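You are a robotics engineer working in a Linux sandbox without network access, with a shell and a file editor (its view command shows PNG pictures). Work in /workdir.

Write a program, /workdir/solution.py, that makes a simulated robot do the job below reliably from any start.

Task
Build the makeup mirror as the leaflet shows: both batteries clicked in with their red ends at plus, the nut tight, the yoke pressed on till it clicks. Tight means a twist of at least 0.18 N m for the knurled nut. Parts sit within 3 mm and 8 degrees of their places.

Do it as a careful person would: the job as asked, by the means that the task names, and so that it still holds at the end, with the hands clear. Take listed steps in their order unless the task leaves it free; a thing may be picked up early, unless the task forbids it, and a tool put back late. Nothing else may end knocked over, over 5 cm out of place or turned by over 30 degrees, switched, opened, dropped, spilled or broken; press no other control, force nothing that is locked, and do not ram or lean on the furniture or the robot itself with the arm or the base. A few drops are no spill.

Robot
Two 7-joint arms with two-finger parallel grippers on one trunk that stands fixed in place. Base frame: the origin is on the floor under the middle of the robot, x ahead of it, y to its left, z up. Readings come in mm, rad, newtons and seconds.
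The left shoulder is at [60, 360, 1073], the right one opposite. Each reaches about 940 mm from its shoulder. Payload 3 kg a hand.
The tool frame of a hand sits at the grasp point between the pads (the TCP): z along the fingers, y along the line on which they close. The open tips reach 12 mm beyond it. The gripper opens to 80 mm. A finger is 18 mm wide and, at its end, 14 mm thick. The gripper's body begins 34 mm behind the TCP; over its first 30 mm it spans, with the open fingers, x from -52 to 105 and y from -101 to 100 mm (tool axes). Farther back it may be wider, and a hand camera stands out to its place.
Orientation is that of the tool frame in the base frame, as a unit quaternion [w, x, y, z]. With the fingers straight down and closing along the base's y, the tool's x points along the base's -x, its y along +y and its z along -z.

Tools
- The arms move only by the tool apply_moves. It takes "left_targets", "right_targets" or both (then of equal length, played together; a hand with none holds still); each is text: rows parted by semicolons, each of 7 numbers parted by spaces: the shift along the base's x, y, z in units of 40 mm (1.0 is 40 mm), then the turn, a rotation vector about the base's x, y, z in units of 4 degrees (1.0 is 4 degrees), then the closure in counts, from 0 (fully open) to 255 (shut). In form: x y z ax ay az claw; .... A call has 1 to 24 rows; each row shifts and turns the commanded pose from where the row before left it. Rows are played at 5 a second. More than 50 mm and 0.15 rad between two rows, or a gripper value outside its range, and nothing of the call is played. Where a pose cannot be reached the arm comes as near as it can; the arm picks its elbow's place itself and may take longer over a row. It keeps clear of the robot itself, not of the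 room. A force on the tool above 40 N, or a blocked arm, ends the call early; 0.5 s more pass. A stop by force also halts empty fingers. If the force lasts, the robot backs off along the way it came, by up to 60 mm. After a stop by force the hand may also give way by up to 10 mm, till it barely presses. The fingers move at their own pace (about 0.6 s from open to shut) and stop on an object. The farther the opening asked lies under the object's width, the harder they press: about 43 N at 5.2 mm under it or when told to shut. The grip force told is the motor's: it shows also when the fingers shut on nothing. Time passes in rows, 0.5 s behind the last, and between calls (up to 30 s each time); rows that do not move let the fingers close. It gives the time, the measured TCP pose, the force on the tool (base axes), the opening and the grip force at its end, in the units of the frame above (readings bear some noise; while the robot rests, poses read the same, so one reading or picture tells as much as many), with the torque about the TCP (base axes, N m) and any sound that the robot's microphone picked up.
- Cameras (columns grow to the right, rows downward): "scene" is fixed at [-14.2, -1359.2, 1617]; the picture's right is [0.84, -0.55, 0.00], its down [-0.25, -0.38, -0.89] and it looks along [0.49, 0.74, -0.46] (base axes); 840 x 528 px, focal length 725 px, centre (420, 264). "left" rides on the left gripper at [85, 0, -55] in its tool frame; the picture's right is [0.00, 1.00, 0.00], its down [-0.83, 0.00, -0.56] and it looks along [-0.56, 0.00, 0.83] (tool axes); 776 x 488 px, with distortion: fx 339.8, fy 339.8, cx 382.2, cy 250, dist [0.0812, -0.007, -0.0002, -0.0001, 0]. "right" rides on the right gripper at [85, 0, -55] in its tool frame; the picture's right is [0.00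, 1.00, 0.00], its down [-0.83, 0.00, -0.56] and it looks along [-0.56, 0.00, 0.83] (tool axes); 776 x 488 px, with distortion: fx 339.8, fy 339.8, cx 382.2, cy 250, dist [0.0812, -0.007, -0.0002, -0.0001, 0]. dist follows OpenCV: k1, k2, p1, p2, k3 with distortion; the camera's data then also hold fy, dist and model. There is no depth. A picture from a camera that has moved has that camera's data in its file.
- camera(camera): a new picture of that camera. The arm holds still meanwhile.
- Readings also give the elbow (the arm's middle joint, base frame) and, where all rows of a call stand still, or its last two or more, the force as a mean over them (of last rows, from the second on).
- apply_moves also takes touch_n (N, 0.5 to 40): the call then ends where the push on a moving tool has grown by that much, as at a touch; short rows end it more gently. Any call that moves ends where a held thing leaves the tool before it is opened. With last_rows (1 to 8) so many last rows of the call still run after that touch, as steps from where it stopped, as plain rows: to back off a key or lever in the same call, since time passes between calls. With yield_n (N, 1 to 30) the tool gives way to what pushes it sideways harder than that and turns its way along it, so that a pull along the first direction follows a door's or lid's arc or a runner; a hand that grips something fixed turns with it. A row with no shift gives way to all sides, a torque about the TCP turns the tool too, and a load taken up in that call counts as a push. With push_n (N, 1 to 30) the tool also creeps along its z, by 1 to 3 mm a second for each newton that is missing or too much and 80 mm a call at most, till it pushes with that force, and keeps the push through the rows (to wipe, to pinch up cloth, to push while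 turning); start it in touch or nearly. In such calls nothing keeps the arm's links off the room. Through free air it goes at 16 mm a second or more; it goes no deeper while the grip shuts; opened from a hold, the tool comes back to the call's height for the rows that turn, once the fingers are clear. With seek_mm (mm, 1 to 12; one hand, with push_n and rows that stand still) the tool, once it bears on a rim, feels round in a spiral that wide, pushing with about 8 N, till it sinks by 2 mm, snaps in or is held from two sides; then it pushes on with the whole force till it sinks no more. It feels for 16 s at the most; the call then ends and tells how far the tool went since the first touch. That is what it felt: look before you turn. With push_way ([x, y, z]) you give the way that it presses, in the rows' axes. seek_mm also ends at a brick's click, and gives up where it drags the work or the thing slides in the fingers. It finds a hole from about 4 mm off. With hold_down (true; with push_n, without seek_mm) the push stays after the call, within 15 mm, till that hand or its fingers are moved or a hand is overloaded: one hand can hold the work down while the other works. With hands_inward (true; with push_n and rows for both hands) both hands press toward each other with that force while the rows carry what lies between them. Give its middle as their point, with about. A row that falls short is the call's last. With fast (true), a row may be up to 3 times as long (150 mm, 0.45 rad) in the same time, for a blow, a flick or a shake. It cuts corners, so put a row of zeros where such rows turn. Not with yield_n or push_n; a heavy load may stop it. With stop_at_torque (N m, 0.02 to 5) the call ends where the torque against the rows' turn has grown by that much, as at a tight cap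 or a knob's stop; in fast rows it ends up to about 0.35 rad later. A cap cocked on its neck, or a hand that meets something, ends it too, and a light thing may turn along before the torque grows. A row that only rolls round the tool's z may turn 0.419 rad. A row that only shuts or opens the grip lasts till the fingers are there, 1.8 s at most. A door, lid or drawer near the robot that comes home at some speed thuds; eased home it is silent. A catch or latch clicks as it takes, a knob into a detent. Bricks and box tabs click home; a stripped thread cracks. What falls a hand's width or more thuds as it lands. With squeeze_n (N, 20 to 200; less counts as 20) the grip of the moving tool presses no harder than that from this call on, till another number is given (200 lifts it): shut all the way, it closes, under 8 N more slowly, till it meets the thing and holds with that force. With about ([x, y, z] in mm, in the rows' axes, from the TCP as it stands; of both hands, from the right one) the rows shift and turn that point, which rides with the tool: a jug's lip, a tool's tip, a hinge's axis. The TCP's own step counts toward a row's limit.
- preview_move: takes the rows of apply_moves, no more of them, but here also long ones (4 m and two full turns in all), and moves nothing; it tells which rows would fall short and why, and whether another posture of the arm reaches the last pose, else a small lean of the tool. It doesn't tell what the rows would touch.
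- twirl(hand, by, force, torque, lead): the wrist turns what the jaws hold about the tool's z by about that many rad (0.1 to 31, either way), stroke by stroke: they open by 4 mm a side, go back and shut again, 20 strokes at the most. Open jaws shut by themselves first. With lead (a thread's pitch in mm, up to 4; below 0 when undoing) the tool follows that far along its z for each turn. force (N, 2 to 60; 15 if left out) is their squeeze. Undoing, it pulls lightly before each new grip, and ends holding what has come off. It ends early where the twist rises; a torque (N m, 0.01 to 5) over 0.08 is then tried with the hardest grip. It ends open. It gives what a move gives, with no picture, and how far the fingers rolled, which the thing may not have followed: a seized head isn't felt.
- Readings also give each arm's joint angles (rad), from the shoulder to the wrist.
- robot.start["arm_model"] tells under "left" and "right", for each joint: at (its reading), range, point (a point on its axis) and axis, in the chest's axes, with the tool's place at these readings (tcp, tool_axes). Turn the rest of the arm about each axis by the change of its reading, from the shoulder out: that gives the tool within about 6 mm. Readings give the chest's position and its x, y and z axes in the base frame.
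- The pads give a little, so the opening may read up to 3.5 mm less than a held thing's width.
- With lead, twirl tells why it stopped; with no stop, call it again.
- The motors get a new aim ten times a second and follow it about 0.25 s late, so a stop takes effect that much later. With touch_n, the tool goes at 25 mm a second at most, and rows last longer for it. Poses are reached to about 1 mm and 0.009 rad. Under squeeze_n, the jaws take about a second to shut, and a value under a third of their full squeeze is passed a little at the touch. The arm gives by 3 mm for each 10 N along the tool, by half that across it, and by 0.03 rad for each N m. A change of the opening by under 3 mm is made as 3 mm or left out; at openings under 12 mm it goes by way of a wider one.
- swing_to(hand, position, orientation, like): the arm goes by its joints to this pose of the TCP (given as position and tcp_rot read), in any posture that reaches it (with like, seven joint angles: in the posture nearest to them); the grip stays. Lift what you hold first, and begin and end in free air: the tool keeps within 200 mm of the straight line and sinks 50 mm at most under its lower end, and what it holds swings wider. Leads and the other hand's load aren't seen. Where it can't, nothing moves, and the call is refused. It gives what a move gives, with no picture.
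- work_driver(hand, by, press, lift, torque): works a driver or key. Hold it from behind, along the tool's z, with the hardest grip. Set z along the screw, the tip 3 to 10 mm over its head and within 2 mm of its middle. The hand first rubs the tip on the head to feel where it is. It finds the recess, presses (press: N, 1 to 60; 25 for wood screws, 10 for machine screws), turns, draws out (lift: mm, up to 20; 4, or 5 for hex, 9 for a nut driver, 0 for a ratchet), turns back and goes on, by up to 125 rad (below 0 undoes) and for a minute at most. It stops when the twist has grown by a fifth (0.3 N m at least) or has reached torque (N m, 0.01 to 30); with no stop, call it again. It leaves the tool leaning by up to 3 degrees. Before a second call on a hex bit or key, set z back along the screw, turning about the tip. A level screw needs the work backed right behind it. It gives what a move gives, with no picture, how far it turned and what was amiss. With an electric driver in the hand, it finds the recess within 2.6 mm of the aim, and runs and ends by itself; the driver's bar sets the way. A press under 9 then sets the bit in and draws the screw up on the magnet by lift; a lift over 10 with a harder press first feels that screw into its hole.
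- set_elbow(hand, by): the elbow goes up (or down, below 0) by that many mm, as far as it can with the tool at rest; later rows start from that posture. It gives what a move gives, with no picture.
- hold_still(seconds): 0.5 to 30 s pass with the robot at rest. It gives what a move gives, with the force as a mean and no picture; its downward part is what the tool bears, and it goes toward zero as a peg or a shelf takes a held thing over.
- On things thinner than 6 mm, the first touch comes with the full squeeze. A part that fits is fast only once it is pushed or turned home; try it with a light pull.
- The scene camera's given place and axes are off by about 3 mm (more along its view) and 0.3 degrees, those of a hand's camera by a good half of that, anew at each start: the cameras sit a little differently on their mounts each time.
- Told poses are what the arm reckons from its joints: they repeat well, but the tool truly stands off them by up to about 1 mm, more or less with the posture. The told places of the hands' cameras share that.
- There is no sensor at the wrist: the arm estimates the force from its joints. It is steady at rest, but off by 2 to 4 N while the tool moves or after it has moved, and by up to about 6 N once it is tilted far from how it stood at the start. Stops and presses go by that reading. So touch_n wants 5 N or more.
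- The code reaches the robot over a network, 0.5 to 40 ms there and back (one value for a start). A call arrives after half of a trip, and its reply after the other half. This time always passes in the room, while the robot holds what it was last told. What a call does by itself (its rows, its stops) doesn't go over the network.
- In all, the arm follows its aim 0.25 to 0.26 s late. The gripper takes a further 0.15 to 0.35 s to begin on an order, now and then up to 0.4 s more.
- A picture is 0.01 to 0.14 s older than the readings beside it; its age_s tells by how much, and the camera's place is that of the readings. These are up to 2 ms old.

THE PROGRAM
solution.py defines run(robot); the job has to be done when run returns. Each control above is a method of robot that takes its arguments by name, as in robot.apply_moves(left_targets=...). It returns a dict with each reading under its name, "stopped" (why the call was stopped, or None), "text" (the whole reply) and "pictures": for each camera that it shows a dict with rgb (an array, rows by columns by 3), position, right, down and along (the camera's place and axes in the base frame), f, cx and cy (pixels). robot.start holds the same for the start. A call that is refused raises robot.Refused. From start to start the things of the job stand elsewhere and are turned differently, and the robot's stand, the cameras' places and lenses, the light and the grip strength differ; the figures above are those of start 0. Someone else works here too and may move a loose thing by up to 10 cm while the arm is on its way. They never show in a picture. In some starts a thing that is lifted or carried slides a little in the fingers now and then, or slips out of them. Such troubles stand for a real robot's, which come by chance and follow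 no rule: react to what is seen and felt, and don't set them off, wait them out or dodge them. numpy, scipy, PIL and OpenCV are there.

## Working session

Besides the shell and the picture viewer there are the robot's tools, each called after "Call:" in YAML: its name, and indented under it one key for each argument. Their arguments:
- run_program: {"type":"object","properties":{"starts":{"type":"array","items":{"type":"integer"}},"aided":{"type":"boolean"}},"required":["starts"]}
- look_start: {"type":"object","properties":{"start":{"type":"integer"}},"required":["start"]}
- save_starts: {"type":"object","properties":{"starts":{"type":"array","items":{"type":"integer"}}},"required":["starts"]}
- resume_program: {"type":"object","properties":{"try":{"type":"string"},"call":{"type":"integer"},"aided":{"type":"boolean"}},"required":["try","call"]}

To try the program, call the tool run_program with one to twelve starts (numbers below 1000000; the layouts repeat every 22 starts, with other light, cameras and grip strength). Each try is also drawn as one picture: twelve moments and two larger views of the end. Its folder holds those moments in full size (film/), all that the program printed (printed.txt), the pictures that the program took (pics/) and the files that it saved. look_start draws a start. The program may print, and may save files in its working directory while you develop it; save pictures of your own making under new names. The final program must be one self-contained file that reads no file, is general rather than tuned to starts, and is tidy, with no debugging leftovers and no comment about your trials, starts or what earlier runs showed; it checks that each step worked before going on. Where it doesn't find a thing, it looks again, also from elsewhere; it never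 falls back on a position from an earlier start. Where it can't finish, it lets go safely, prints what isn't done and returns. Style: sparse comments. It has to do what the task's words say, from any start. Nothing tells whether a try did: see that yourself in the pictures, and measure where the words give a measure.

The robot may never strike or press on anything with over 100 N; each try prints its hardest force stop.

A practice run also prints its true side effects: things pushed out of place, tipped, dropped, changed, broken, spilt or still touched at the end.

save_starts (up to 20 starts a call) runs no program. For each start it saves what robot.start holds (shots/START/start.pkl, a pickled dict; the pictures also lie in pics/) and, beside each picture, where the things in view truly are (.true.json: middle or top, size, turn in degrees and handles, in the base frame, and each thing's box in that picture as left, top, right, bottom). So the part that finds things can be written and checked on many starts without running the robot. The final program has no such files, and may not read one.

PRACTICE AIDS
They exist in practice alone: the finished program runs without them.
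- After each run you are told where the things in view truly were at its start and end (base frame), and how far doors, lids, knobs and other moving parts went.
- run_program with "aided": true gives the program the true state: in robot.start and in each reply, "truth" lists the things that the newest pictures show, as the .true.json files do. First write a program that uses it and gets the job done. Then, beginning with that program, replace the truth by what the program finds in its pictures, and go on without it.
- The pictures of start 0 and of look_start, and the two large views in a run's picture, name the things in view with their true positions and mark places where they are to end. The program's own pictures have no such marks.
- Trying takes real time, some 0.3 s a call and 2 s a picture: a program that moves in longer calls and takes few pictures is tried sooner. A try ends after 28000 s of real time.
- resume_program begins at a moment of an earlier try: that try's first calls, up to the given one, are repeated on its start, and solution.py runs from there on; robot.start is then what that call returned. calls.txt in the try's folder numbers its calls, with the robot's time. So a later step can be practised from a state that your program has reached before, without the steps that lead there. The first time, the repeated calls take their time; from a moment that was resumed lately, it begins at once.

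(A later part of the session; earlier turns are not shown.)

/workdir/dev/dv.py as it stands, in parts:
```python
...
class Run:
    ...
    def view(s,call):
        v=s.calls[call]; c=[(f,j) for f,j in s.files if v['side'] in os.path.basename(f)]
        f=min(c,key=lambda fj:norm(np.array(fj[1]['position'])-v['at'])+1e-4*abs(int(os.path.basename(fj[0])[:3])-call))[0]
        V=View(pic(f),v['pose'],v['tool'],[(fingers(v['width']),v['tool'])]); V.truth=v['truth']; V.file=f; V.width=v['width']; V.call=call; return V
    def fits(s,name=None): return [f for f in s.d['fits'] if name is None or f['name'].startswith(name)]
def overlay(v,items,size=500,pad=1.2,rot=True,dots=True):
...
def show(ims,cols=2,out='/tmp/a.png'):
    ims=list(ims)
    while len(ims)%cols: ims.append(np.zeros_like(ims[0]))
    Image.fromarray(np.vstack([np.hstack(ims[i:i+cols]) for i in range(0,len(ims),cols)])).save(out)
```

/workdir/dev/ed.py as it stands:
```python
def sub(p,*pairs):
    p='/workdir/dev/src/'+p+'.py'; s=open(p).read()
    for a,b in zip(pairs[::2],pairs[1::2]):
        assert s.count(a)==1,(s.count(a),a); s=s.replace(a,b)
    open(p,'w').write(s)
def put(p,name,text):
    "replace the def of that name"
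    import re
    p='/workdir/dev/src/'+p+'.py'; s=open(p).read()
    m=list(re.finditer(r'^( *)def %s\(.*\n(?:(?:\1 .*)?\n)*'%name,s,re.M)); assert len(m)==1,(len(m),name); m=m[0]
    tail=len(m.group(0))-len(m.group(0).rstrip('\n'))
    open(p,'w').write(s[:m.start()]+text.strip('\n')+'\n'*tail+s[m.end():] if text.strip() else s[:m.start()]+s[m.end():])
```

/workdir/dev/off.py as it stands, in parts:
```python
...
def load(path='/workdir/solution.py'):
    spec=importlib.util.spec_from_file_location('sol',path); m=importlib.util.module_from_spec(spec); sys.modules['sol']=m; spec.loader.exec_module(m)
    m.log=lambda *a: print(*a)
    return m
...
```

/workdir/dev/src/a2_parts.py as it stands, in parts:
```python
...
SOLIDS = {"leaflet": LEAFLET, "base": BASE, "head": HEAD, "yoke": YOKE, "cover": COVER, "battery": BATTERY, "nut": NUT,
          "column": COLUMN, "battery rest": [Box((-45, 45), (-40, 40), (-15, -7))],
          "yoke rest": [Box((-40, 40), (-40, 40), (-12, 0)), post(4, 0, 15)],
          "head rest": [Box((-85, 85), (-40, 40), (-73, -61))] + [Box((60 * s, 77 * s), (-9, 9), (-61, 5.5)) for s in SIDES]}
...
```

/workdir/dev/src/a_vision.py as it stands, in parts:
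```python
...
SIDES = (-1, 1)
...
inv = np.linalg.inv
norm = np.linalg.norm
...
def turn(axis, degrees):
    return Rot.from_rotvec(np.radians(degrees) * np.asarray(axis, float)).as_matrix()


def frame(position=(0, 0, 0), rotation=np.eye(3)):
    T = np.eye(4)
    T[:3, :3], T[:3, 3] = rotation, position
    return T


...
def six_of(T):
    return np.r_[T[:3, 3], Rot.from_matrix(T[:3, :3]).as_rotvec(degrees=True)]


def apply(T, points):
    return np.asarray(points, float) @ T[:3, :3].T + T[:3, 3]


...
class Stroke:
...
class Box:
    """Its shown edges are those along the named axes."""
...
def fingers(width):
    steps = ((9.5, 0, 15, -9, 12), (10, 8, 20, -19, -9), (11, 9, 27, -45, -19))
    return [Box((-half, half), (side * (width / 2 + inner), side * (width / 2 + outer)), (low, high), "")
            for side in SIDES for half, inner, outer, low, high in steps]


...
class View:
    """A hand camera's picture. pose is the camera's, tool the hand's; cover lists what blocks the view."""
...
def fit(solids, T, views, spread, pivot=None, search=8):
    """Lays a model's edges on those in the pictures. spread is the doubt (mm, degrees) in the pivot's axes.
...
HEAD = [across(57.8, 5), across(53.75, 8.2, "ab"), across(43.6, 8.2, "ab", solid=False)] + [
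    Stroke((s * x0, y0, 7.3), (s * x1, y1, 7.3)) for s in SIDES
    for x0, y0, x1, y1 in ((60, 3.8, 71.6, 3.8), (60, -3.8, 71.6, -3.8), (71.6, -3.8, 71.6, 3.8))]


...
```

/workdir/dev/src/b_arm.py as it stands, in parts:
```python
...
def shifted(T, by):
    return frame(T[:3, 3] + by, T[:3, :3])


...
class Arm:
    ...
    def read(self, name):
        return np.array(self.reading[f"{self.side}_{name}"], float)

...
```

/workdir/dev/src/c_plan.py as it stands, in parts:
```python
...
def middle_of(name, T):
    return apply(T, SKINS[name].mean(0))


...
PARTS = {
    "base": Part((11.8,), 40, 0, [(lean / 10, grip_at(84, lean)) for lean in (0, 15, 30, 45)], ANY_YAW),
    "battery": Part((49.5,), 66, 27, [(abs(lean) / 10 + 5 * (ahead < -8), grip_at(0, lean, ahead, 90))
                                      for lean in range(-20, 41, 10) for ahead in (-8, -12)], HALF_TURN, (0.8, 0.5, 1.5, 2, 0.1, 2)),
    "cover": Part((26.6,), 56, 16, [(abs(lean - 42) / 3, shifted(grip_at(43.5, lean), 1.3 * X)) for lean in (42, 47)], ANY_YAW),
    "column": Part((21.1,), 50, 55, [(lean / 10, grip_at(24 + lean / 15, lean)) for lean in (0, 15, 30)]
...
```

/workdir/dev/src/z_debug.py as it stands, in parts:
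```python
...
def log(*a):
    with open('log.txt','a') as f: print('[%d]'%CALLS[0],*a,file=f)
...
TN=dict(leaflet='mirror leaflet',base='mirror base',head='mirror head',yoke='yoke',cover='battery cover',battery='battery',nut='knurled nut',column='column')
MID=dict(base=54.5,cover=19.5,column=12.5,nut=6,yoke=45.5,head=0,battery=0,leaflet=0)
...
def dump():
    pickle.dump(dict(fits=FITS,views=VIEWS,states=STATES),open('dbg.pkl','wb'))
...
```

```bash
cd /workdir; cat dev/dv.py; dev/lg 026_start7 '===== readying' 200 | grep -v ' way ' | head -100
```

```text
# dev: load the views of a run with truth
import sys,glob,json,pickle,os; sys.path.insert(0,'/workdir/dev')
import off, numpy as np, cv2
from PIL import Image
m=off.load(); m.log=lambda *a:None
globals().update({k:v for k,v in m.__dict__.items() if not k.startswith('__')})
np.set_printoptions(precision=2,suppress=True,linewidth=170)
def rundir(run): return sorted(glob.glob('/workdir/runs/%s'%run) or glob.glob('/workdir/runs/%s*'%run))[0]
def pic(f):
    p=json.load(open(f[:-4]+'.json')); p['rgb']=np.array(Image.open(f).convert('RGB')); return p
class Run:
    def __init__(s,run):
        s.dir=rundir(run); s.d=pickle.load(open(s.dir+'/dbg.pkl','rb'))
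        s.files=[(f[:-5]+'.png',json.load(open(f))) for f in sorted(glob.glob(s.dir+'/pics/*.json')) if 'scene' not in f and 'true' not in f]
        s.calls={v['call']:v for v in s.d['views']}
    def view(s,call):
        v=s.calls[call]; c=[(f,j) for f,j in s.files if v['side'] in os.path.basename(f)]
        f=min(c,key=lambda fj:norm(np.array(fj[1]['position'])-v['at'])+1e-4*abs(int(os.path.basename(fj[0])[:3])-call))[0]
        V=View(pic(f),v['pose'],v['tool'],[(fingers(v['width']),v['tool'])]); V.truth=v['truth']; V.file=f; V.width=v['width']; V.call=call; return V
    def fits(s,name=None): return [f for f in s.d['fits'] if name is None or f['name'].startswith(name)]
def overlay(v,items,size=500,pad=1.2,rot=True,dots=True):
    Q=[]
    for solids,T in items:
        eye=apply(inv(T),v.eye); W=apply(T,outline(solids,eye,norm(eye)/90)[0]); Q.append(v.project(W[v.sees(W)]))
    q=np.concatenate(Q)
    if len(q)==0: return np.zeros((size,size,3),np.uint8)
    mid=(q.min(0)+q.max(0))/2; k=size/(max((q.max(0)-q.min(0)).max(),30)*pad)*(-1 if rot else 1)
    M=np.array([[k,0,size/2-k*mid[0]],[0,k,size/2-k*mid[1]]])
    im=cv2.warpAffine(v.picture['rgb'],M,(size,size),flags=cv2.INTER_CUBIC)
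    if dots:
      for p in q@M[:,:2].T+M[:,2]: cv2.circle(im,(int(round(p[0]*8)),int(round(p[1]*8))),8,(0,255,0),-1,cv2.LINE_AA,3)
    return im
def show(ims,cols=2,out='/tmp/a.png'):
    ims=list(ims)
    while len(ims)%cols: ims.append(np.zeros_like(ims[0]))
    Image.fromarray(np.vstack([np.hstack(ims[i:i+cols]) for i in range(0,len(ims),cols)])).save(out)
[9] ===== readying the base
[9] plan right battery 1 9.2 yaw 37 tilt 0
[9] plan right battery 2 8.7 yaw 38 tilt 0
[10]   mv r t41 13 (700.1 44.4 831.8) y38 e (0.4 -0.2 0.3) 0.4 F (-0.1 1.2 -0.1) Tz 0.07 w80.1  
[11] look r ..|battery (698 45 755) y127 t9
[11] measure 0.80 battery 2 (698.3 45.1 754.5) 126.5 err (0.3 0.1 -0.5) yaw -0.5
[12]   mv r t43 5 (697.7 45.5 783.3) y37 e (-0.6 0.4 -0.2) 0.3 F (0.0 -0.1 2.4) Tz 0.06 w80.1  
[13] look r ..|battery (698 45 755) y127 t9
[13] measure 0.71 battery 2 (697.9 45.1 754.8) 126.4 err (-0.1 0.1 -0.2) yaw -0.6
[14]   mv r t44 2 (697.8 45.4 783.4) y37 e (0.1 -0.1 0.1) 0.0 F (0.1 -0.1 2.4) Tz 0.06 w66.1  
[15]   mv r t46 7 (698.0 45.2 761.3) y37 e (0.1 0.1 -0.2) 0.4 F (-0.1 0.3 0.6) Tz 0.05 w66.1 touch_n=10 
[16]   mv r t48 2 (698.0 44.9 760.9) y36 e (0.0 -0.3 -0.4) 0.5 F (1.4 0.2 1.5) Tz -0.04 w49.6  
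[17]   mv r t49 5 (698.0 44.6 786.0) y36 e (0.0 -0.3 0.1) 0.0 F (-1.1 -0.5 -0.7) Tz -0.14 w49.6  
[18] look r ..|battery (698 45 780) y127 t9
[18] hold battery 0.84 0.86 (1.1 -0.4 -0.8 0.7 0.0 0.9) (1.7 -0.6 -1.2 1.0 0.0 1.4)
[18] held battery (696.7 44.1 780.6) 125.5 err (-1.3 -0.9 0.6) yaw -1.5
[19]   mv r t55 24 (761.2 -173.3 810.1) y140 e (0.3 0.2 -0.5) 0.3 F (1.1 0.2 2.1) Tz -0.03 w49.6  
[20] look r ..|battery (762 -174 805) y-129 t14
[20] hold battery 0.62 0.60 (0.3 -0.2 0.1 -0.1 0.0 -0.2) (-1.0 -0.1 0.9 1.9 -0.0 3.2)
[20] held battery (760.1 -174.7 803.4) -129.3 err (-1.9 -0.7 -1.6) yaw -0.3
[20] measure 0.68 base (781.4 -192.0 739.9) -130.3 err (-1.8 -1.2 0.4) yaw -0.3
[21]   mv r t56 1 (759.4 -174.2 811.6) y140 e (-0.4 0.1 -0.0) 0.4 F (2.2 -1.1 0.3) Tz -0.01 w49.6  
[22]   mv r t57 1 (760.4 -174.4 797.8) y139 e (0.6 -0.1 0.2) 0.1 F (1.6 -0.4 0.5) Tz 0.01 w49.6 touch_n=10 
[23]   mv r t58 1 (759.3 -174.4 789.4) y139 e (-0.5 -0.1 -0.2) 0.1 F (2.4 -1.5 0.4) Tz -0.05 w49.6 touch_n=10 
[24]   mv r t60 9 (760.0 -174.8 784.2) y139 e (0.7 -0.4 8.8) 0.0 F (1.3 1.0 0.5) Tz -0.17 w49.6 touch_n=6 ['stopped in row 7: touch
[25]   mv r t61 2 (759.4 -174.7 783.8) y139 e (-0.6 0.1 -0.4) 0.0 F (1.6 0.2 0.5) Tz -0.11 w57.4  
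[26]   mv r t62 1 (759.1 -174.6 793.7) y139 e (-0.3 0.1 -0.1) 0.0 F (0.1 -1.8 0.4) Tz 0.08 w57.4  
[27]   mv r t62 1 (759.0 -172.5 797.3) y140 e (-0.1 0.8 0.6) 0.1 F (-0.3 -0.4 1.7) Tz -0.04 w57.4  
[28]   mv r t63 1 (759.2 -174.1 796.6) y140 e (0.1 -0.8 -0.1) 0.1 F (0.1 0.4 0.9) Tz -0.03 w57.4  
[29]   mv r t64 2 (759.2 -174.1 796.6) y140 e (0.0 0.0 0.0) 0.0 F (2.4 -1.7 -0.7) Tz 0.09 w0.0  
[30]   mv r t66 9 (759.0 -173.9 796.1) y140 e (-0.2 0.2 13.5) 0.1 F (2.6 -2.0 -0.6) Tz 0.06 w0.0 touch_n=6 ['stopped in row 4: touch
[31]   mv r t70 21 (759.0 -173.9 787.2) y140 e (0.0 0.0 13.1) 0.1 F (0.0 -1.7 5.0) Tz -0.08 w0.0 touch_n=24 ['heard: snap', 'stopped in row 19: touch
[31] click True height 1.5
[32]   mv r t71 1 (759.8 -174.4 800.7) y140 e (0.8 -0.5 -1.5) 0.2 F (0.8 0.6 -0.7) Tz 0.00 w0.0  
[33]   mv r t72 5 (759.3 -173.5 852.3) y140 e (-0.5 0.9 1.6) 0.2 F (-0.1 -0.5 -1.0) Tz -0.18 w80.1  
[34] look r ..|battery (769 -162 767) y-136 t10
[34] measure 0.17 base (783.1 -189.4 739.7) -128.8 err (-4.1 -7.7 0.2) yaw 8.2
[34] TROUBLE the first battery the base is not where it was
[36]   mv r t75 2 (759.3 -173.5 852.0) y140 e (0.0 0.0 0.1) 0.0 F (0.0 -0.5 -1.1) Tz -0.18 w80.1  
[37]   mv r t76 5 (759.0 -173.7 881.5) y140 e (-0.3 -0.2 -0.5) 0.1 F (-0.5 1.1 0.1) Tz -0.15 w80.1  
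[38]   mv r t81 19 (730.5 -202.5 984.6) y13 e (0.7 0.5 0.1) 0.1 F (1.3 -0.4 -1.6) Tz 0.03 w80.1  
[39] look r 
[40]   mv r t83 10 (752.9 -281.9 972.5) y73 e (-0.2 0.2 0.9) 0.3 F (0.3 0.3 0.2) Tz 0.03 w80.1  
[41] look r 
[41] sightings base 0.50 (786.5 -182.5 741.0) z1.0
[42]   mv r t88 18 (763.6 -157.9 897.4) y-46 e (-0.5 -0.3 -0.2) 0.2 F (1.3 -0.4 -0.3) Tz -0.14 w80.1  
[43] look r ..|battery (769 -162 767) y-136 t10
[43] confirm 0.56 0.56
[43] note base (786.7 -182.5 740.7) 4.3 err (-0.2 -0.5 1.2) yaw -38.7
[44]   mv r t91 11 (765.6 -187.0 931.5) y14 e (-0.7 -0.6 0.1) 0.1 F (0.5 -1.1 -1.4) Tz -0.11 w80.1  
[45] look r ..|battery (769 -162 767) y-136 t10
[45] turn 0.91 base (787.1 -181.9 740.6) -135.7 err (0.1 0.1 1.1) yaw 1.3
[45] measure 0.79 base (787.1 -181.9 740.4) -137.2 err (-0.1 0.2 0.9) yaw -0.2
[45] base goes by -80.0 70.0 0.0
[45] plan right base 0.9 yaw 13 tilt 0
[46]   mv r t94 2 (787.0 -181.1 894.3) y13 e (0.2 0.7 -0.1) 0.1 F (1.1 0.7 0.9) Tz 0.04 w80.1  
[47] look r ..|battery (769 -162 767) y-136 t10
[47] measure 0.78 base (787.2 -182.0 740.3) -137.3 err (-0.1 0.1 0.8) yaw -0.3
[48]   mv r t96 5 (787.2 -182.2 846.5) y13 e (0.3 -0.3 0.1) 0.2 F (0.5 -0.1 0.1) Tz -0.03 w80.1  
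[49] look r ..|battery (769 -162 767) y-136 t10
[49] measure 0.75 base (786.9 -181.5 740.0) -137.4 err (-0.4 0.5 0.5) yaw -0.4
[50]   mv r t97 2 (787.3 -182.2 846.7) y13 e (0.1 0.0 0.2) 0.0 F (0.4 0.0 0.2) Tz -0.07 w40.0  
[51]   mv r t99 7 (786.5 -181.8 824.2) y13 e (-0.1 -0.3 -0.2) 0.2 F (-1.3 0.9 1.4) Tz 0.14 w40.0 touch_n=10 
[52]   mv r t100 2 (786.4 -182.3 824.0) y12 e (-0.1 -0.5 -0.2) 0.7 F (0.3 -1.3 1.7) Tz 0.04 w11.5  
[53]   mv r t102 5 (787.1 -181.6 848.2) y12 e (0.7 0.7 -0.8) 0.2 F (1.6 0.5 -9.1) Tz 0.05 w11.5  
[54] look r ..|battery (769 -162 791) y-136 t10
[54] hold base 0.74 0.74 (-0.3 0.0 0.3 0.0 0.1 -0.5) (-0.3 0.0 0.3 0.0 0.1 -0.5)
[54] held base (787.0 -181.7 764.0) -137.2 err (-0.2 0.4 -0.5) yaw -0.2
[55]   mv r t105 13 (706.1 -111.8 845.6) y13 e (-0.6 0.1 0.6) 0.4 F (-0.6 0.5 -8.9) Tz -0.02 w11.5  
[56] look r ..|battery (688 -92 788) y-136 t10
[56] hold base 0.73 0.73 (-0.4 0.0 0.3 0.0 0.1 -0.5) (-0.4 0.0 0.3 0.0 0.1 -0.6)
[56] held base (706.4 -111.4 761.1) -136.8 err (-0.8 -0.3 -0.4) yaw 0.2
[57]   mv r t106 1 (706.2 -111.8 841.1) y12 e (-0.4 0.1 0.2) 0.2 F (1.0 -0.3 -8.3) Tz 0.00 w11.5  
[58]   mv r t108 9 (706.9 -112.4 824.4) y12 e (0.7 -0.6 1.5) 0.2 F (1.8 -1.5 -4.7) Tz 0.10 w11.5 touch_n=10 
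[59]   mv r t110 2 (706.9 -112.0 822.8) y12 e (0.0 0.4 -1.6) 0.0 F (0.5 0.2 1.0) Tz -0.01 w29.7  
[60]   mv r t111 5 (706.5 -111.6 867.9) y12 e (-0.4 0.4 0.1) 0.0 F (0.7 -1.1 -0.9) Tz -0.04 w29.7  
[61]   mv r t113 2 (706.5 -111.6 867.8) y12 e (0.0 0.0 -0.1) 0.0 F (0.8 -1.2 -0.8) Tz -0.04 w79.8  
[62] look r ..|battery (689 -92 767) y-136 t10
[62] measure 0.76 base (707.5 -111.8 739.9) -137.4 err (-0.8 0.3 0.4) yaw -0.4
[63]   mv r t115 5 (687.9 -118.5 930.6) y21 e (0.2 -0.2 -0.1) 0.3 F (0.5 -0.7 -0.9) Tz 0.00 w79.8  
[64] look r ..|battery (689 -92 767) y-136 t10
[64] turn 0.92 base (707.4 -111.8 740.0) -135.4 err (-0.8 0.2 0.5) yaw 1.6
[64] measure 0.80 base (707.5 -111.8 740.0) -137.2 err (-0.9 0.2 0.5) yaw -0.2
[65]   mv r t116 5 (709.1 -188.0 984.4) y15 e (-0.4 -0.3 -0.1) 0.6 F (-1.3 0.5 0.0) Tz -0.14 w79.8  
[66] look r 
[67]   mv r t119 10 (735.7 -265.6 971.6) y74 e (0.6 0.5 0.0) 0.5 F (1.3 1.9 -0.4) Tz 0.01 w79.8  
[68] look r 
[68] sightings battery 0.70 (662.9 17.5 755.2) z1.0 0.56 (689.3 -94.1 770.4) z1.0 0.56 (661.8 11.9 762.8) z1.0 0.46 (690.5 -91.0 763.1) z1.0 0.41 (660.7 5.6 770.9) z1.0
[69]   mv r t123 16 (661.8 -74.7 909.8) y-37 e (-0.3 -0.6 -0.0) 0.5 F (-0.6 -0.1 1.3) Tz -0.08 w79.8  
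[70] look r ..|battery (689 -92 767) y-136 t10
[70] confirm 0.67 0.71
[70] note battery 2 (689.6 -92.9 768.1) -137.2 err (0.6 -0.9 1.1) yaw -1.2
[72]   mv r t130 29 (687.9 -89.9 816.0) y132 e (0.5 0.6 0.3) 0.5 F (-0.3 -1.3 1.1) Tz 0.02 w39.8  
[73]   mv r t131 1 (687.7 -90.4 797.2) y133 e (0.3 0.1 0.5) 0.4 F (-0.2 -1.1 1.7) Tz -0.08 w39.8  
[74]   mv r t132 2 (687.8 -90.6 797.3) y133 e (0.1 -0.2 0.1) 0.1 F (-0.6 -0.7 1.7) Tz -0.14 w0.0  
[75]   mv r t135 9 (687.6 -90.4 786.5) y133 e (-0.2 0.2 3.2) 0.0 F (1.4 2.0 1.6) Tz -0.26 w0.0 touch_n=6 ['stopped in row 9: touch
[76]   mv r t138 21 (687.9 -89.9 786.4) y133 e (0.3 0.5 21.9) 0.4 F (1.4 1.3 3.1) Tz -0.13 w0.0 touch_n=24 ['stopped in row 13: touch
[77]   mv r t142 21 (688.3 -89.6 786.3) y133 e (0.4 0.3 21.9) 0.0 F (0.9 1.2 4.2) Tz -0.13 w0.0 touch_n=32 ['stopped in row 16: touch
[78]   mv r t146 21 (689.3 -89.3 786.4) y133 e (1.0 0.3 22.1) 0.4 F (1.4 2.4 0.6) Tz -0.15 w8.1 touch_n=39 ['stopped in row 18: the force on the tool passed its limit at 43 N (the readings are from af
[79]   mv r t148 11 (690.6 -88.5 786.4) y133 e (1.3 0.8 22.0) 0.5 F (-0.5 -0.1 6.4) Tz -0.06 w0.0 touch_n=39 ['stopped in row 10: the force on the tool passed its limit at 43 N (the readings are from 
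```

```bash
cd /workdir; cat > /tmp/v.py <<'E'
exec(open('/workdir/dev/dv.py').read())
R=Run('026_start6')
ims=[]
for c in (272,277,279,281):
    v=R.view(c); f=[f for f in R.fits('head') if f['call']==c][0]
    print(c,[ (t['name'],t['centre'],t['yaw'],t['tilt']) for t in v.truth if 'head' in t['name']], v.tool[:3,3])
    ims.append(overlay(v,[(HEAD,f['T0'])],size=560,pad=1.5))
show(ims)
E
python3 /tmp/v.py
```

```text
272 [('mirror head', [921.0, -396.0, 813.0], -60.0, 0)] [ 909.03 -371.66  868.38]
277 [('mirror head', [922.0, -395.0, 815.0], -60.0, 0)] [ 908.05 -370.63  872.87]
279 [('mirror head', [780.0, -172.0, 937.0], -25.0, 3)] [ 756.67 -160.37  997.21]
281 [('mirror head', [783.0, -171.0, 950.0], -24.0, 9)] [ 748.15 -155.35 1002.78]
```

View /tmp/a.png

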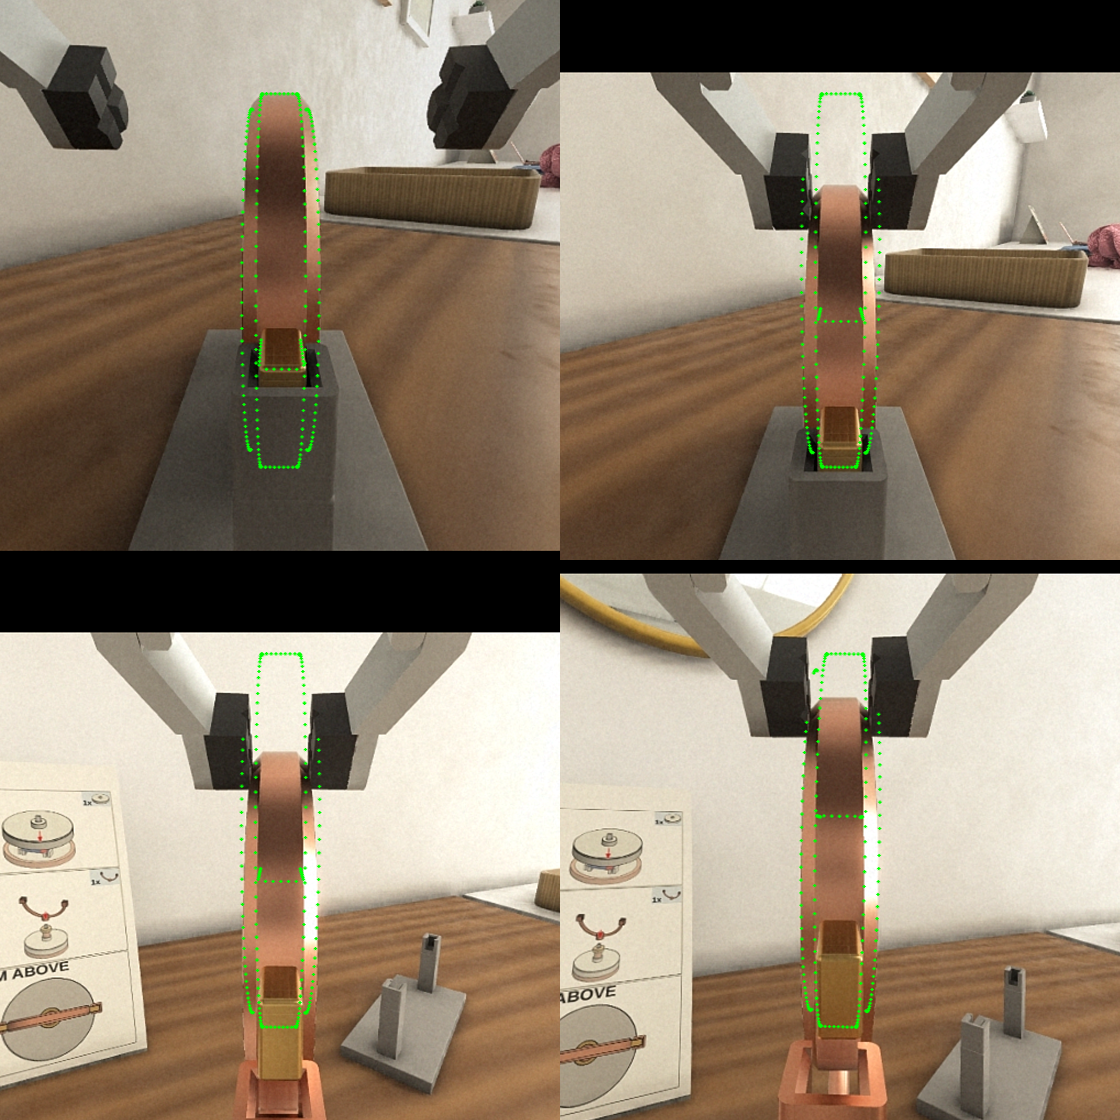

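```bash
cd /workdir; cat > /tmp/v.py <<'E'
exec(open('/workdir/dev/dv.py').read())
ims=[]
LUG=[Box((58*s,71.6*s),(-3.8,3.8),(-7.3,7.3)) for s in SIDES]
for run in ('026_start0','026_start7','026_start5','025_start2'):
    R=Run(run)
    fs=[f for f in R.fits('head')]
    print([(f['call'],round(f['share'],2)) for f in fs])
    f=fs[-2]; v=R.view(f['call'])
    s=np.sign(apply(inv(f['T']),v.eye)[0])
    ims.append(overlay(v,[([Box((58*s,71.6*s),(-3.8,3.8),(-7.3,7.3))],f['T'])],size=500,pad=3))
show(ims)
E
python3 /tmp/v.py
```

```text
[(267, np.float64(0.53)), (275, np.float64(0.21)), (285, np.float64(0.77)), (287, np.float64(0.82)), (289, np.float64(0.8)), (294, np.float64(0.7)), (296, np.float64(0.75)), (305, np.float64(0.76)), (309, np.float64(0.72)), (317, np.float64(0.71))]
[(262, np.float64(0.74)), (264, np.float64(0.76)), (269, np.float64(0.76)), (271, np.float64(0.8)), (281, np.float64(0.82))]
[(209, np.float64(0.59)), (218, np.float64(0.58)), (221, np.float64(0.76)), (223, np.float64(0.79)), (228, np.float64(0.8)), (231, np.float64(0.83)), (239, np.float64(0.81)), (242, np.float64(0.73)), (250, np.float64(0.74))]
[(214, np.float64(0.81)), (216, np.float64(0.81)), (221, np.float64(0.81)), (223, np.float64(0.84)), (231, np.float64(0.8))]
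```

View /tmp/a.png

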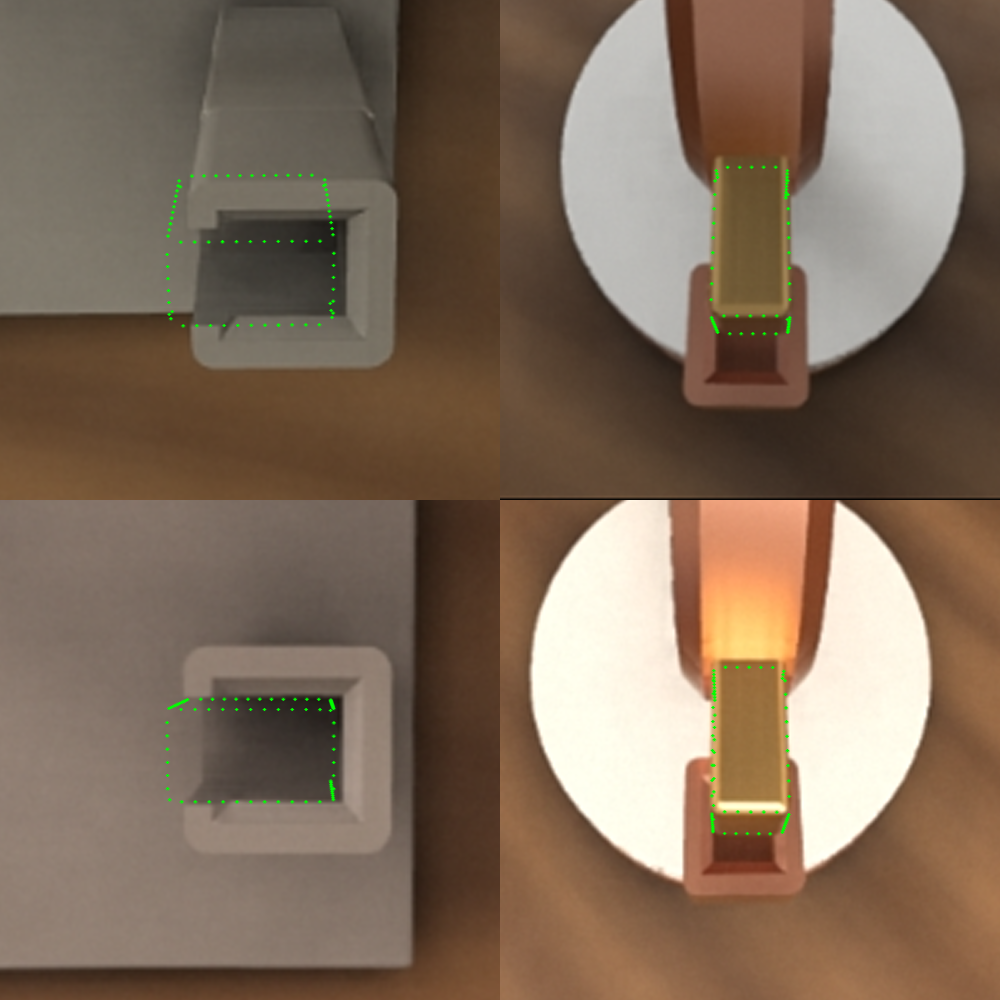

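```bash
cd /workdir; cat > /tmp/e.py <<'E'
import sys; sys.path.insert(0,'/workdir/dev')
from ed import *
sub('a_vision','''] + [
    Stroke((s * x0, y0, 7.3), (s * x1, y1, 7.3)) for s in SIDES
    for x0, y0, x1, y1 in ((60, 3.8, 71.6, 3.8), (60, -3.8, 71.6, -3.8), (71.6, -3.8, 71.6, 3.8))]''',
'''] + [
    Box((56 * s, 71.6 * s), (-3.8, 3.8), (-7.3, 7.3)) for s in SIDES]''')
E
python3 /tmp/e.py; dev/mk; cat > /tmp/h.py <<'E'
exec(open('/workdir/dev/dv.py').read())
import re,time
cases=[]
for run in sorted(glob.glob('/workdir/runs/02[56]_start*')):
    run=os.path.basename(run); R=Run(run)
    for l in open(R.dir+'/log.txt'):
        g=re.match(r'\[(\d+)\] hold (\w+)',l)
        if g:
            c=int(g[1]); f=[f for f in R.fits(g[2]) if f['call']==c][0]
            v=R.view(c); cases.append((run,c,g[2],v.picture,v.pose,v.tool,v.width,f['T0'],f['T'],f['share'],v.truth))
pickle.dump(cases,open('/tmp/holds.pkl','wb')); print(len(cases))
import collections; print(collections.Counter(c[2] for c in cases))
E
python3 /tmp/h.py; ls -la /tmp/holds.pkl
```

```text
1666 lines
218
Counter({'cover': 61, 'battery': 50, 'column': 28, 'yoke': 28, 'nut': 27, 'head': 19, 'base': 5})
-rw-r--r-- 1 agent agent 248240227 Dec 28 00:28 /tmp/holds.pkl
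```

```bash
cd /workdir; cat > /tmp/h2.py <<'E'
exec(open('/workdir/dev/dv.py').read())
import time,collections
cases=pickle.load(open('/tmp/holds.pkl','rb'))
rng=np.random.default_rng(1)
def search(name,view,T0):
    d=np.array(PARTS[name].doubt); out=[(*fit(SOLIDS[name],T0,[view],d,view.tool,12),0)]
    for drop in (0,8,16,24):
        T,s=fit(SOLIDS[name],shifted(T0,-drop*Z),[view],np.array([5,0.5,5,2*d[3],2.5*d[4],2*d[5]]),view.tool,30)
        T,s=fit(SOLIDS[name],T,[view],d,view.tool,8)
        out.append((T,s,0.06+0.002*drop))
    return max(out,key=lambda o:o[1]-o[2]),out
res=collections.defaultdict(list); t=time.time()
for run,c,name,pic_,pose,tool,width,T0,T,share,truth in cases[::2]:
    v=View(pic_,pose,tool,[(fingers(width),tool)])
    if run=='026_start6' and name=='head':
        (Tb,s,p),out=search(name,v,T0); tr=[t for t in truth if 'head' in t['name']][0]; print(c,Tb[:3,3]-tr['centre'],s,[round(o[1],2) for o in out]); continue
    for d in (0,rng.uniform(4,12),rng.uniform(12,24)):
        P=T0 if d==0 else shifted(tool@frame(rotation=turn(Y,rng.normal()*3*(name!='battery')))@inv(tool)@T,d*Z+tool[:3,0]*rng.normal()*1.5)
        (Tb,s,p),out=search(name,v,P)
        e=norm(middle_of(name,Tb)-middle_of(name,T)); res[name,0 if d==0 else 1 if d<12 else 2].append((e,s,share))
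        if d==0 and e>1.5: print('false',run,c,name,'%.1f'%e,[round(o[1],2) for o in out])
for k in sorted(res):
    a=np.array(res[k]); print(k,len(a),'med %.1f'%np.median(a[:,0]),'>2.5: %d'%(a[:,0]>2.5).sum(),'>5: %d'%(a[:,0]>5).sum(),'share %.2f min %.2f'%(a[:,1].mean(),a[:,1].min()),'bad shares',np.round(a[a[:,0]>5,1],2))
print(time.time()-t)
E
python3 /tmp/h2.py
```

```text
false 025_start4 204 yoke 2.8 [np.float64(0.5), np.float64(0.58), np.float64(0.16), np.float64(0.16), np.float64(0.14)]
false 025_start5 44 battery 2.7 [np.float64(0.55), np.float64(0.64), np.float64(0.61), np.float64(0.26), np.float64(0.3)]
false 025_start5 109 column 3.6 [np.float64(0.52), np.float64(0.6), np.float64(0.61), np.float64(0.36), np.float64(0.37)]
false 025_start5 221 yoke 4.8 [np.float64(0.52), np.float64(0.61), np.float64(0.53), np.float64(0.22), np.float64(0.15)]
false 025_start6 122 column 8.0 [np.float64(0.63), np.float64(0.65), np.float64(0.65), np.float64(0.74), np.float64(0.36)]
false 025_start8 232 yoke 2.8 [np.float64(0.54), np.float64(0.63), np.float64(0.14), np.float64(0.16), np.float64(0.14)]
277 [ 0.95 -0.64 -0.39] 0.5081216864262623 [np.float64(0.28), np.float64(0.31), np.float64(0.44), np.float64(0.47), np.float64(0.51)]
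281 [ 0.92 -0.57 -0.28] 0.7361434890249171 [np.float64(0.46), np.float64(0.46), np.float64(0.74), np.float64(0.72), np.float64(0.76)]
291 [ 0.8  -1.22  0.21] 0.5057977112102798 [np.float64(0.51), np.float64(0.5), np.float64(0.5), np.float64(0.45), np.float64(0.38)]
('base', 0) 2 med 0.0 >2.5: 0 >5: 0 share 0.77 min 0.73 bad shares []
('base', 1) 2 med 0.0 >2.5: 0 >5: 0 share 0.76 min 0.73 bad shares []
('base', 2) 2 med 0.0 >2.5: 0 >5: 0 share 0.76 min 0.73 bad shares []
('battery', 0) 25 med 0.0 >2.5: 1 >5: 0 share 0.74 min 0.57 bad shares []
('battery', 1) 25 med 1.0 >2.5: 6 >5: 0 share 0.74 min 0.60 bad shares []
('battery', 2) 25 med 0.5 >2.5: 6 >5: 0 share 0.75 min 0.58 bad shares []
('column', 0) 14 med 0.0 >2.5: 2 >5: 1 share 0.63 min 0.50 bad shares [0.74]
('column', 1) 14 med 0.7 >2.5: 5 >5: 2 share 0.64 min 0.55 bad shares [0.74 0.55]
('column', 2) 14 med 0.4 >2.5: 1 >5: 1 share 0.64 min 0.50 bad shares [0.71]
('cover', 0) 30 med 0.0 >2.5: 0 >5: 0 share 0.79 min 0.73 bad shares []
('cover', 1) 30 med 0.0 >2.5: 0 >5: 0 share 0.79 min 0.73 bad shares []
('cover', 2) 30 med 0.0 >2.5: 0 >5: 0 share 0.79 min 0.73 bad shares []
('head', 0) 7 med 0.2 >2.5: 0 >5: 0 share 0.81 min 0.73 bad shares []
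('head', 1) 7 med 0.2 >2.5: 0 >5: 0 share 0.81 min 0.70 bad shares []
('head', 2) 7 med 0.2 >2.5: 0 >5: 0 share 0.82 min 0.75 bad shares []
('nut', 0) 14 med 0.0 >2.5: 0 >5: 0 share 0.79 min 0.66 bad shares []
('nut', 1) 14 med 0.4 >2.5: 0 >5: 0 share 0.79 min 0.65 bad shares []
('nut', 2) 14 med 0.2 >2.5: 0 >5: 0 share 0.79 min 0.65 bad shares []
('yoke', 0) 14 med 0.0 >2.5: 3 >5: 0 share 0.55 min 0.45 bad shares []
('yoke', 1) 14 med 1.2 >2.5: 2 >5: 0 share 0.55 min 0.47 bad shares []
('yoke', 2) 14 med 1.4 >2.5: 3 >5: 1 share 0.56 min 0.45 bad shares [0.59]
53.701056718826294
```

```bash
cd /workdir; cat > /tmp/h3.py <<'E'
exec(open('/tmp/h2.py').read().split('res=coll')[0])
ims=[]
for run,c,name,pic_,pose,tool,width,T0,T,share,truth in cases:
    if (run,c) in (('025_start4',204),('025_start5',221),('025_start6',122),('025_start5',109)):
        v=View(pic_,pose,tool,[(fingers(width),tool)])
        (Tb,s,p),out=search(name,v,T0)
        tr=[t for t in truth if t['name']==TN[name]][0]
        for A in (out[0][0],Tb):
            print(run,c,name,apply(A,MID[name]*Z)-tr['centre'],'tilt %.1f'%np.degrees(np.arccos(A[2,2])),tr['tilt'],six_of(inv(tool)@A@inv(inv(tool)@T0)))
            ims.append(overlay(v,[(SOLIDS[name],A)],size=400,pad=1.5))
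show(ims,4)
E
python3 /tmp/h3.py
```

```text
025_start4 204 yoke [-1.34  0.66  0.15] tilt 1.2 0 [ 0.48  0.2  -1.7  -0.07  1.07  2.  ]
025_start4 204 yoke [-3.51  1.42  1.83] tilt 2.4 0 [ 3.34  0.11 -3.41 -0.35  2.27  1.89]
025_start5 109 column [-0.92  1.63 -2.71] tilt 3.0 2 [ 0.21  0.27  1.57 -0.62  1.15 -0.17]
025_start5 109 column [-0.49  4.67 -4.54] tilt 3.0 2 [-2.08  0.21  2.8   1.55 -4.43  0.42]
025_start5 221 yoke [-1.64  0.75  0.25] tilt 1.1 2 [-0.32 -0.21  0.46  0.75  0.57 -1.9 ]
025_start5 221 yoke [2.24 1.78 2.99] tilt 1.3 2 [ 4.6  -0.1  -2.42 -0.62  2.56 -1.46]
025_start6 122 column [ 1.12 -0.99  0.39] tilt 1.2 0 [ 1.47 -0.37  1.06 -0.36 -1.26 -0.21]
025_start6 122 column [ 1.25 -6.35 -5.51] tilt 13.5 0 [ -3.81  -0.04   5.24   0.32 -13.7    0.19]
```

View /tmp/a.png

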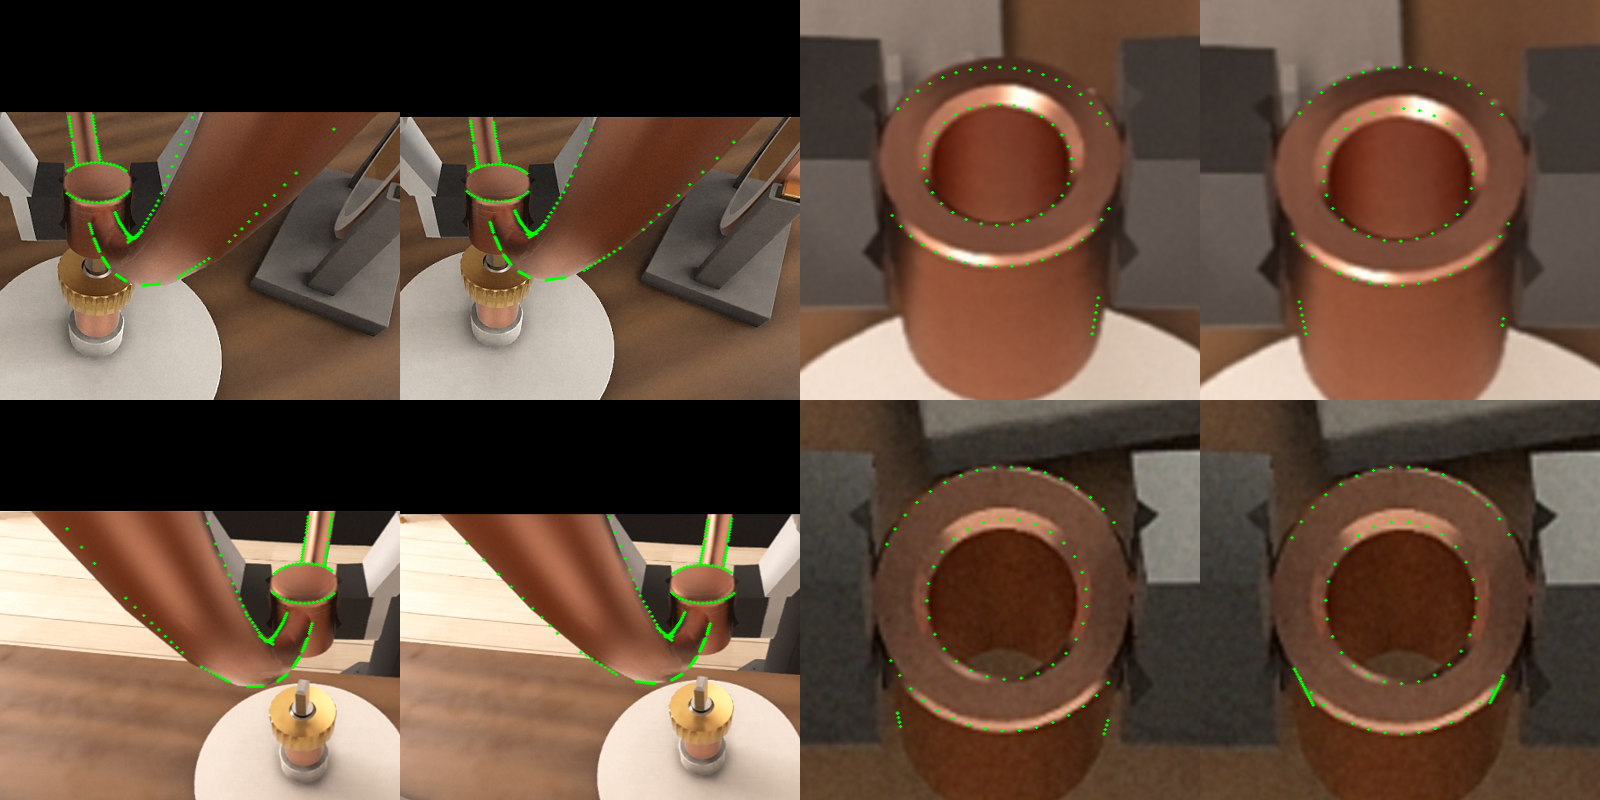

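```bash
cd /workdir; cat dev/refine.py | head -60; cat > /tmp/h4.py <<'E'
exec(open('/tmp/h2.py').read().split('res=coll')[0])
ims=[]
for name in ('column','nut','battery'):
  for run,c,n,pic_,pose,tool,width,T0,T,share,truth in [c for c in cases if c[2]==name][::7][:4]:
        v=View(pic_,pose,tool,[(fingers(width),tool)])
        ims.append(overlay(v,[(SOLIDS[name],T)],size=400,pad=1.7))
show(ims,4)
E
python3 /tmp/h4.py
```

```text
# dev: refine model dimensions from pictures
import sys; sys.path.insert(0,'/workdir/dev')
from vis1 import *
np.set_printoptions(precision=2,suppress=True,linewidth=170)
def allpts(solids,eye,sp): return list(map(np.concatenate,zip(*[e for s in solids for e in s.edges(eye,sp)])))
def refine(build,par,groups,its=3,reach=2.5,psig=1.0,verbose=True):
    """groups: list of dict(T,views,spread,pivot)"""
    keys=list(par); par=dict(par); par0=dict(par)
    for it in range(its):
        H=np.eye(len(keys))/psig**2; g=np.array([par0[k]-par[k] for k in keys])/psig**2; sh=[]; res=[]
        solids=build(**par)
        for G in groups:
            piv=G.get('pivot'); piv=G['T'] if piv is None else piv
            T,share=fit(solids,G['T'],G['views'],G['spread'],piv,G.get('search',10)); sh.append(share); G['fit']=T; G['share']=share
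            if share<G.get('min',0.3): continue
            moved=T@inv(G['T'])@piv; total=six_of(inv(piv)@moved)
            A=[];B=[];r=[];w=[]
            for v in G['views']:
                eye=apply(inv(T),v.eye); sp=norm(eye)/90
                P,Tn=allpts(solids,eye,sp); W=apply(T,P); px=v.project(W); ah=v.project(apply(T,P+0.1*Tn))-px
                k=~hidden(solids,np.eye(4),eye,P,0.25)&v.sees(W)&(norm(ah,axis=1)*norm(W-v.eye,axis=1)>6)
                if not k.any(): continue
                n=unit(ah[k])[:,::-1]*(1,-1); px=px[k]
                gaps,st=nearest_edges(*v.profiles(px,n,np.arange(-reach,reach+.1,.5)),reach)
                a=np.stack([((v.project(apply(moved@nudge(s)@inv(moved),W[k]))-px)*n).sum(1)*10 for s in 0.1*np.eye(6)],1)
                b=[]
                for key in keys:
                    for e in(1e-3,-1e-3):
                        P2=allpts(build(**{**par,key:par[key]+e}),eye,sp)[0]
                        if len(P2)==len(P): break
                    b.append(((v.project(apply(T,P2[k]))-px)*n).sum(1)/e)
                A.append(a);B.append(np.stack(b,1));r.append(gaps);w.append(st/(1+(gaps/(0.5*reach))**2)**2)
            A,B,r,w=map(np.concatenate,(A,B,r,w)); spd=np.maximum(G['spread'],1e-3)
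            Haa=A.T*w@A+np.diag(spd**-2.); ga=A.T@(w*r)-total/spd**2; Hab=A.T*w@B
            H+=B.T*w@B-Hab.T@np.linalg.solve(Haa,Hab); g+=B.T@(w*r)-Hab.T@np.linalg.solve(Haa,ga)
            res.append(np.sqrt((w*r*r).sum()/w.sum()))
        d=np.linalg.solve(H,g)
        for k,x in zip(keys,d): par[k]+=x
        if verbose: print(it,'share %.3f min %.2f res %.3f'%(np.mean(sh),np.min(sh),np.mean(res)),', '.join('%s=%.2f'%kv for kv in par.items()))
    if verbose: print('  sigma',' '.join('%s %.2f'%kv for kv in zip(keys,np.sqrt(np.diag(inv(H))))))
    return par
def overlay(v,items,size=500,pad=1.2,rot=True,dots=True):
    Q=[]
    for solids,T in items:
        eye=apply(inv(T),v.eye); W=apply(T,outline(solids,eye,norm(eye)/90)[0]); Q.append(v.project(W[v.sees(W)]))
    q=np.concatenate(Q)
    if len(q)==0: return np.zeros((size,size,3),np.uint8)
    m=(q.min(0)+q.max(0))/2; k=size/(max((q.max(0)-q.min(0)).max(),30)*pad)*(-1 if rot else 1)
    M=np.array([[k,0,size/2-k*m[0]],[0,k,size/2-k*m[1]]])
    im=cv2.warpAffine(v.picture['rgb'],M,(size,size),flags=cv2.INTER_CUBIC)
    if dots:
      for p in q@M[:,:2].T+M[:,2]: cv2.circle(im,(int(round(p[0]*8)),int(round(p[1]*8))),8,(0,255,0),-1,cv2.LINE_AA,3)
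    return im
```

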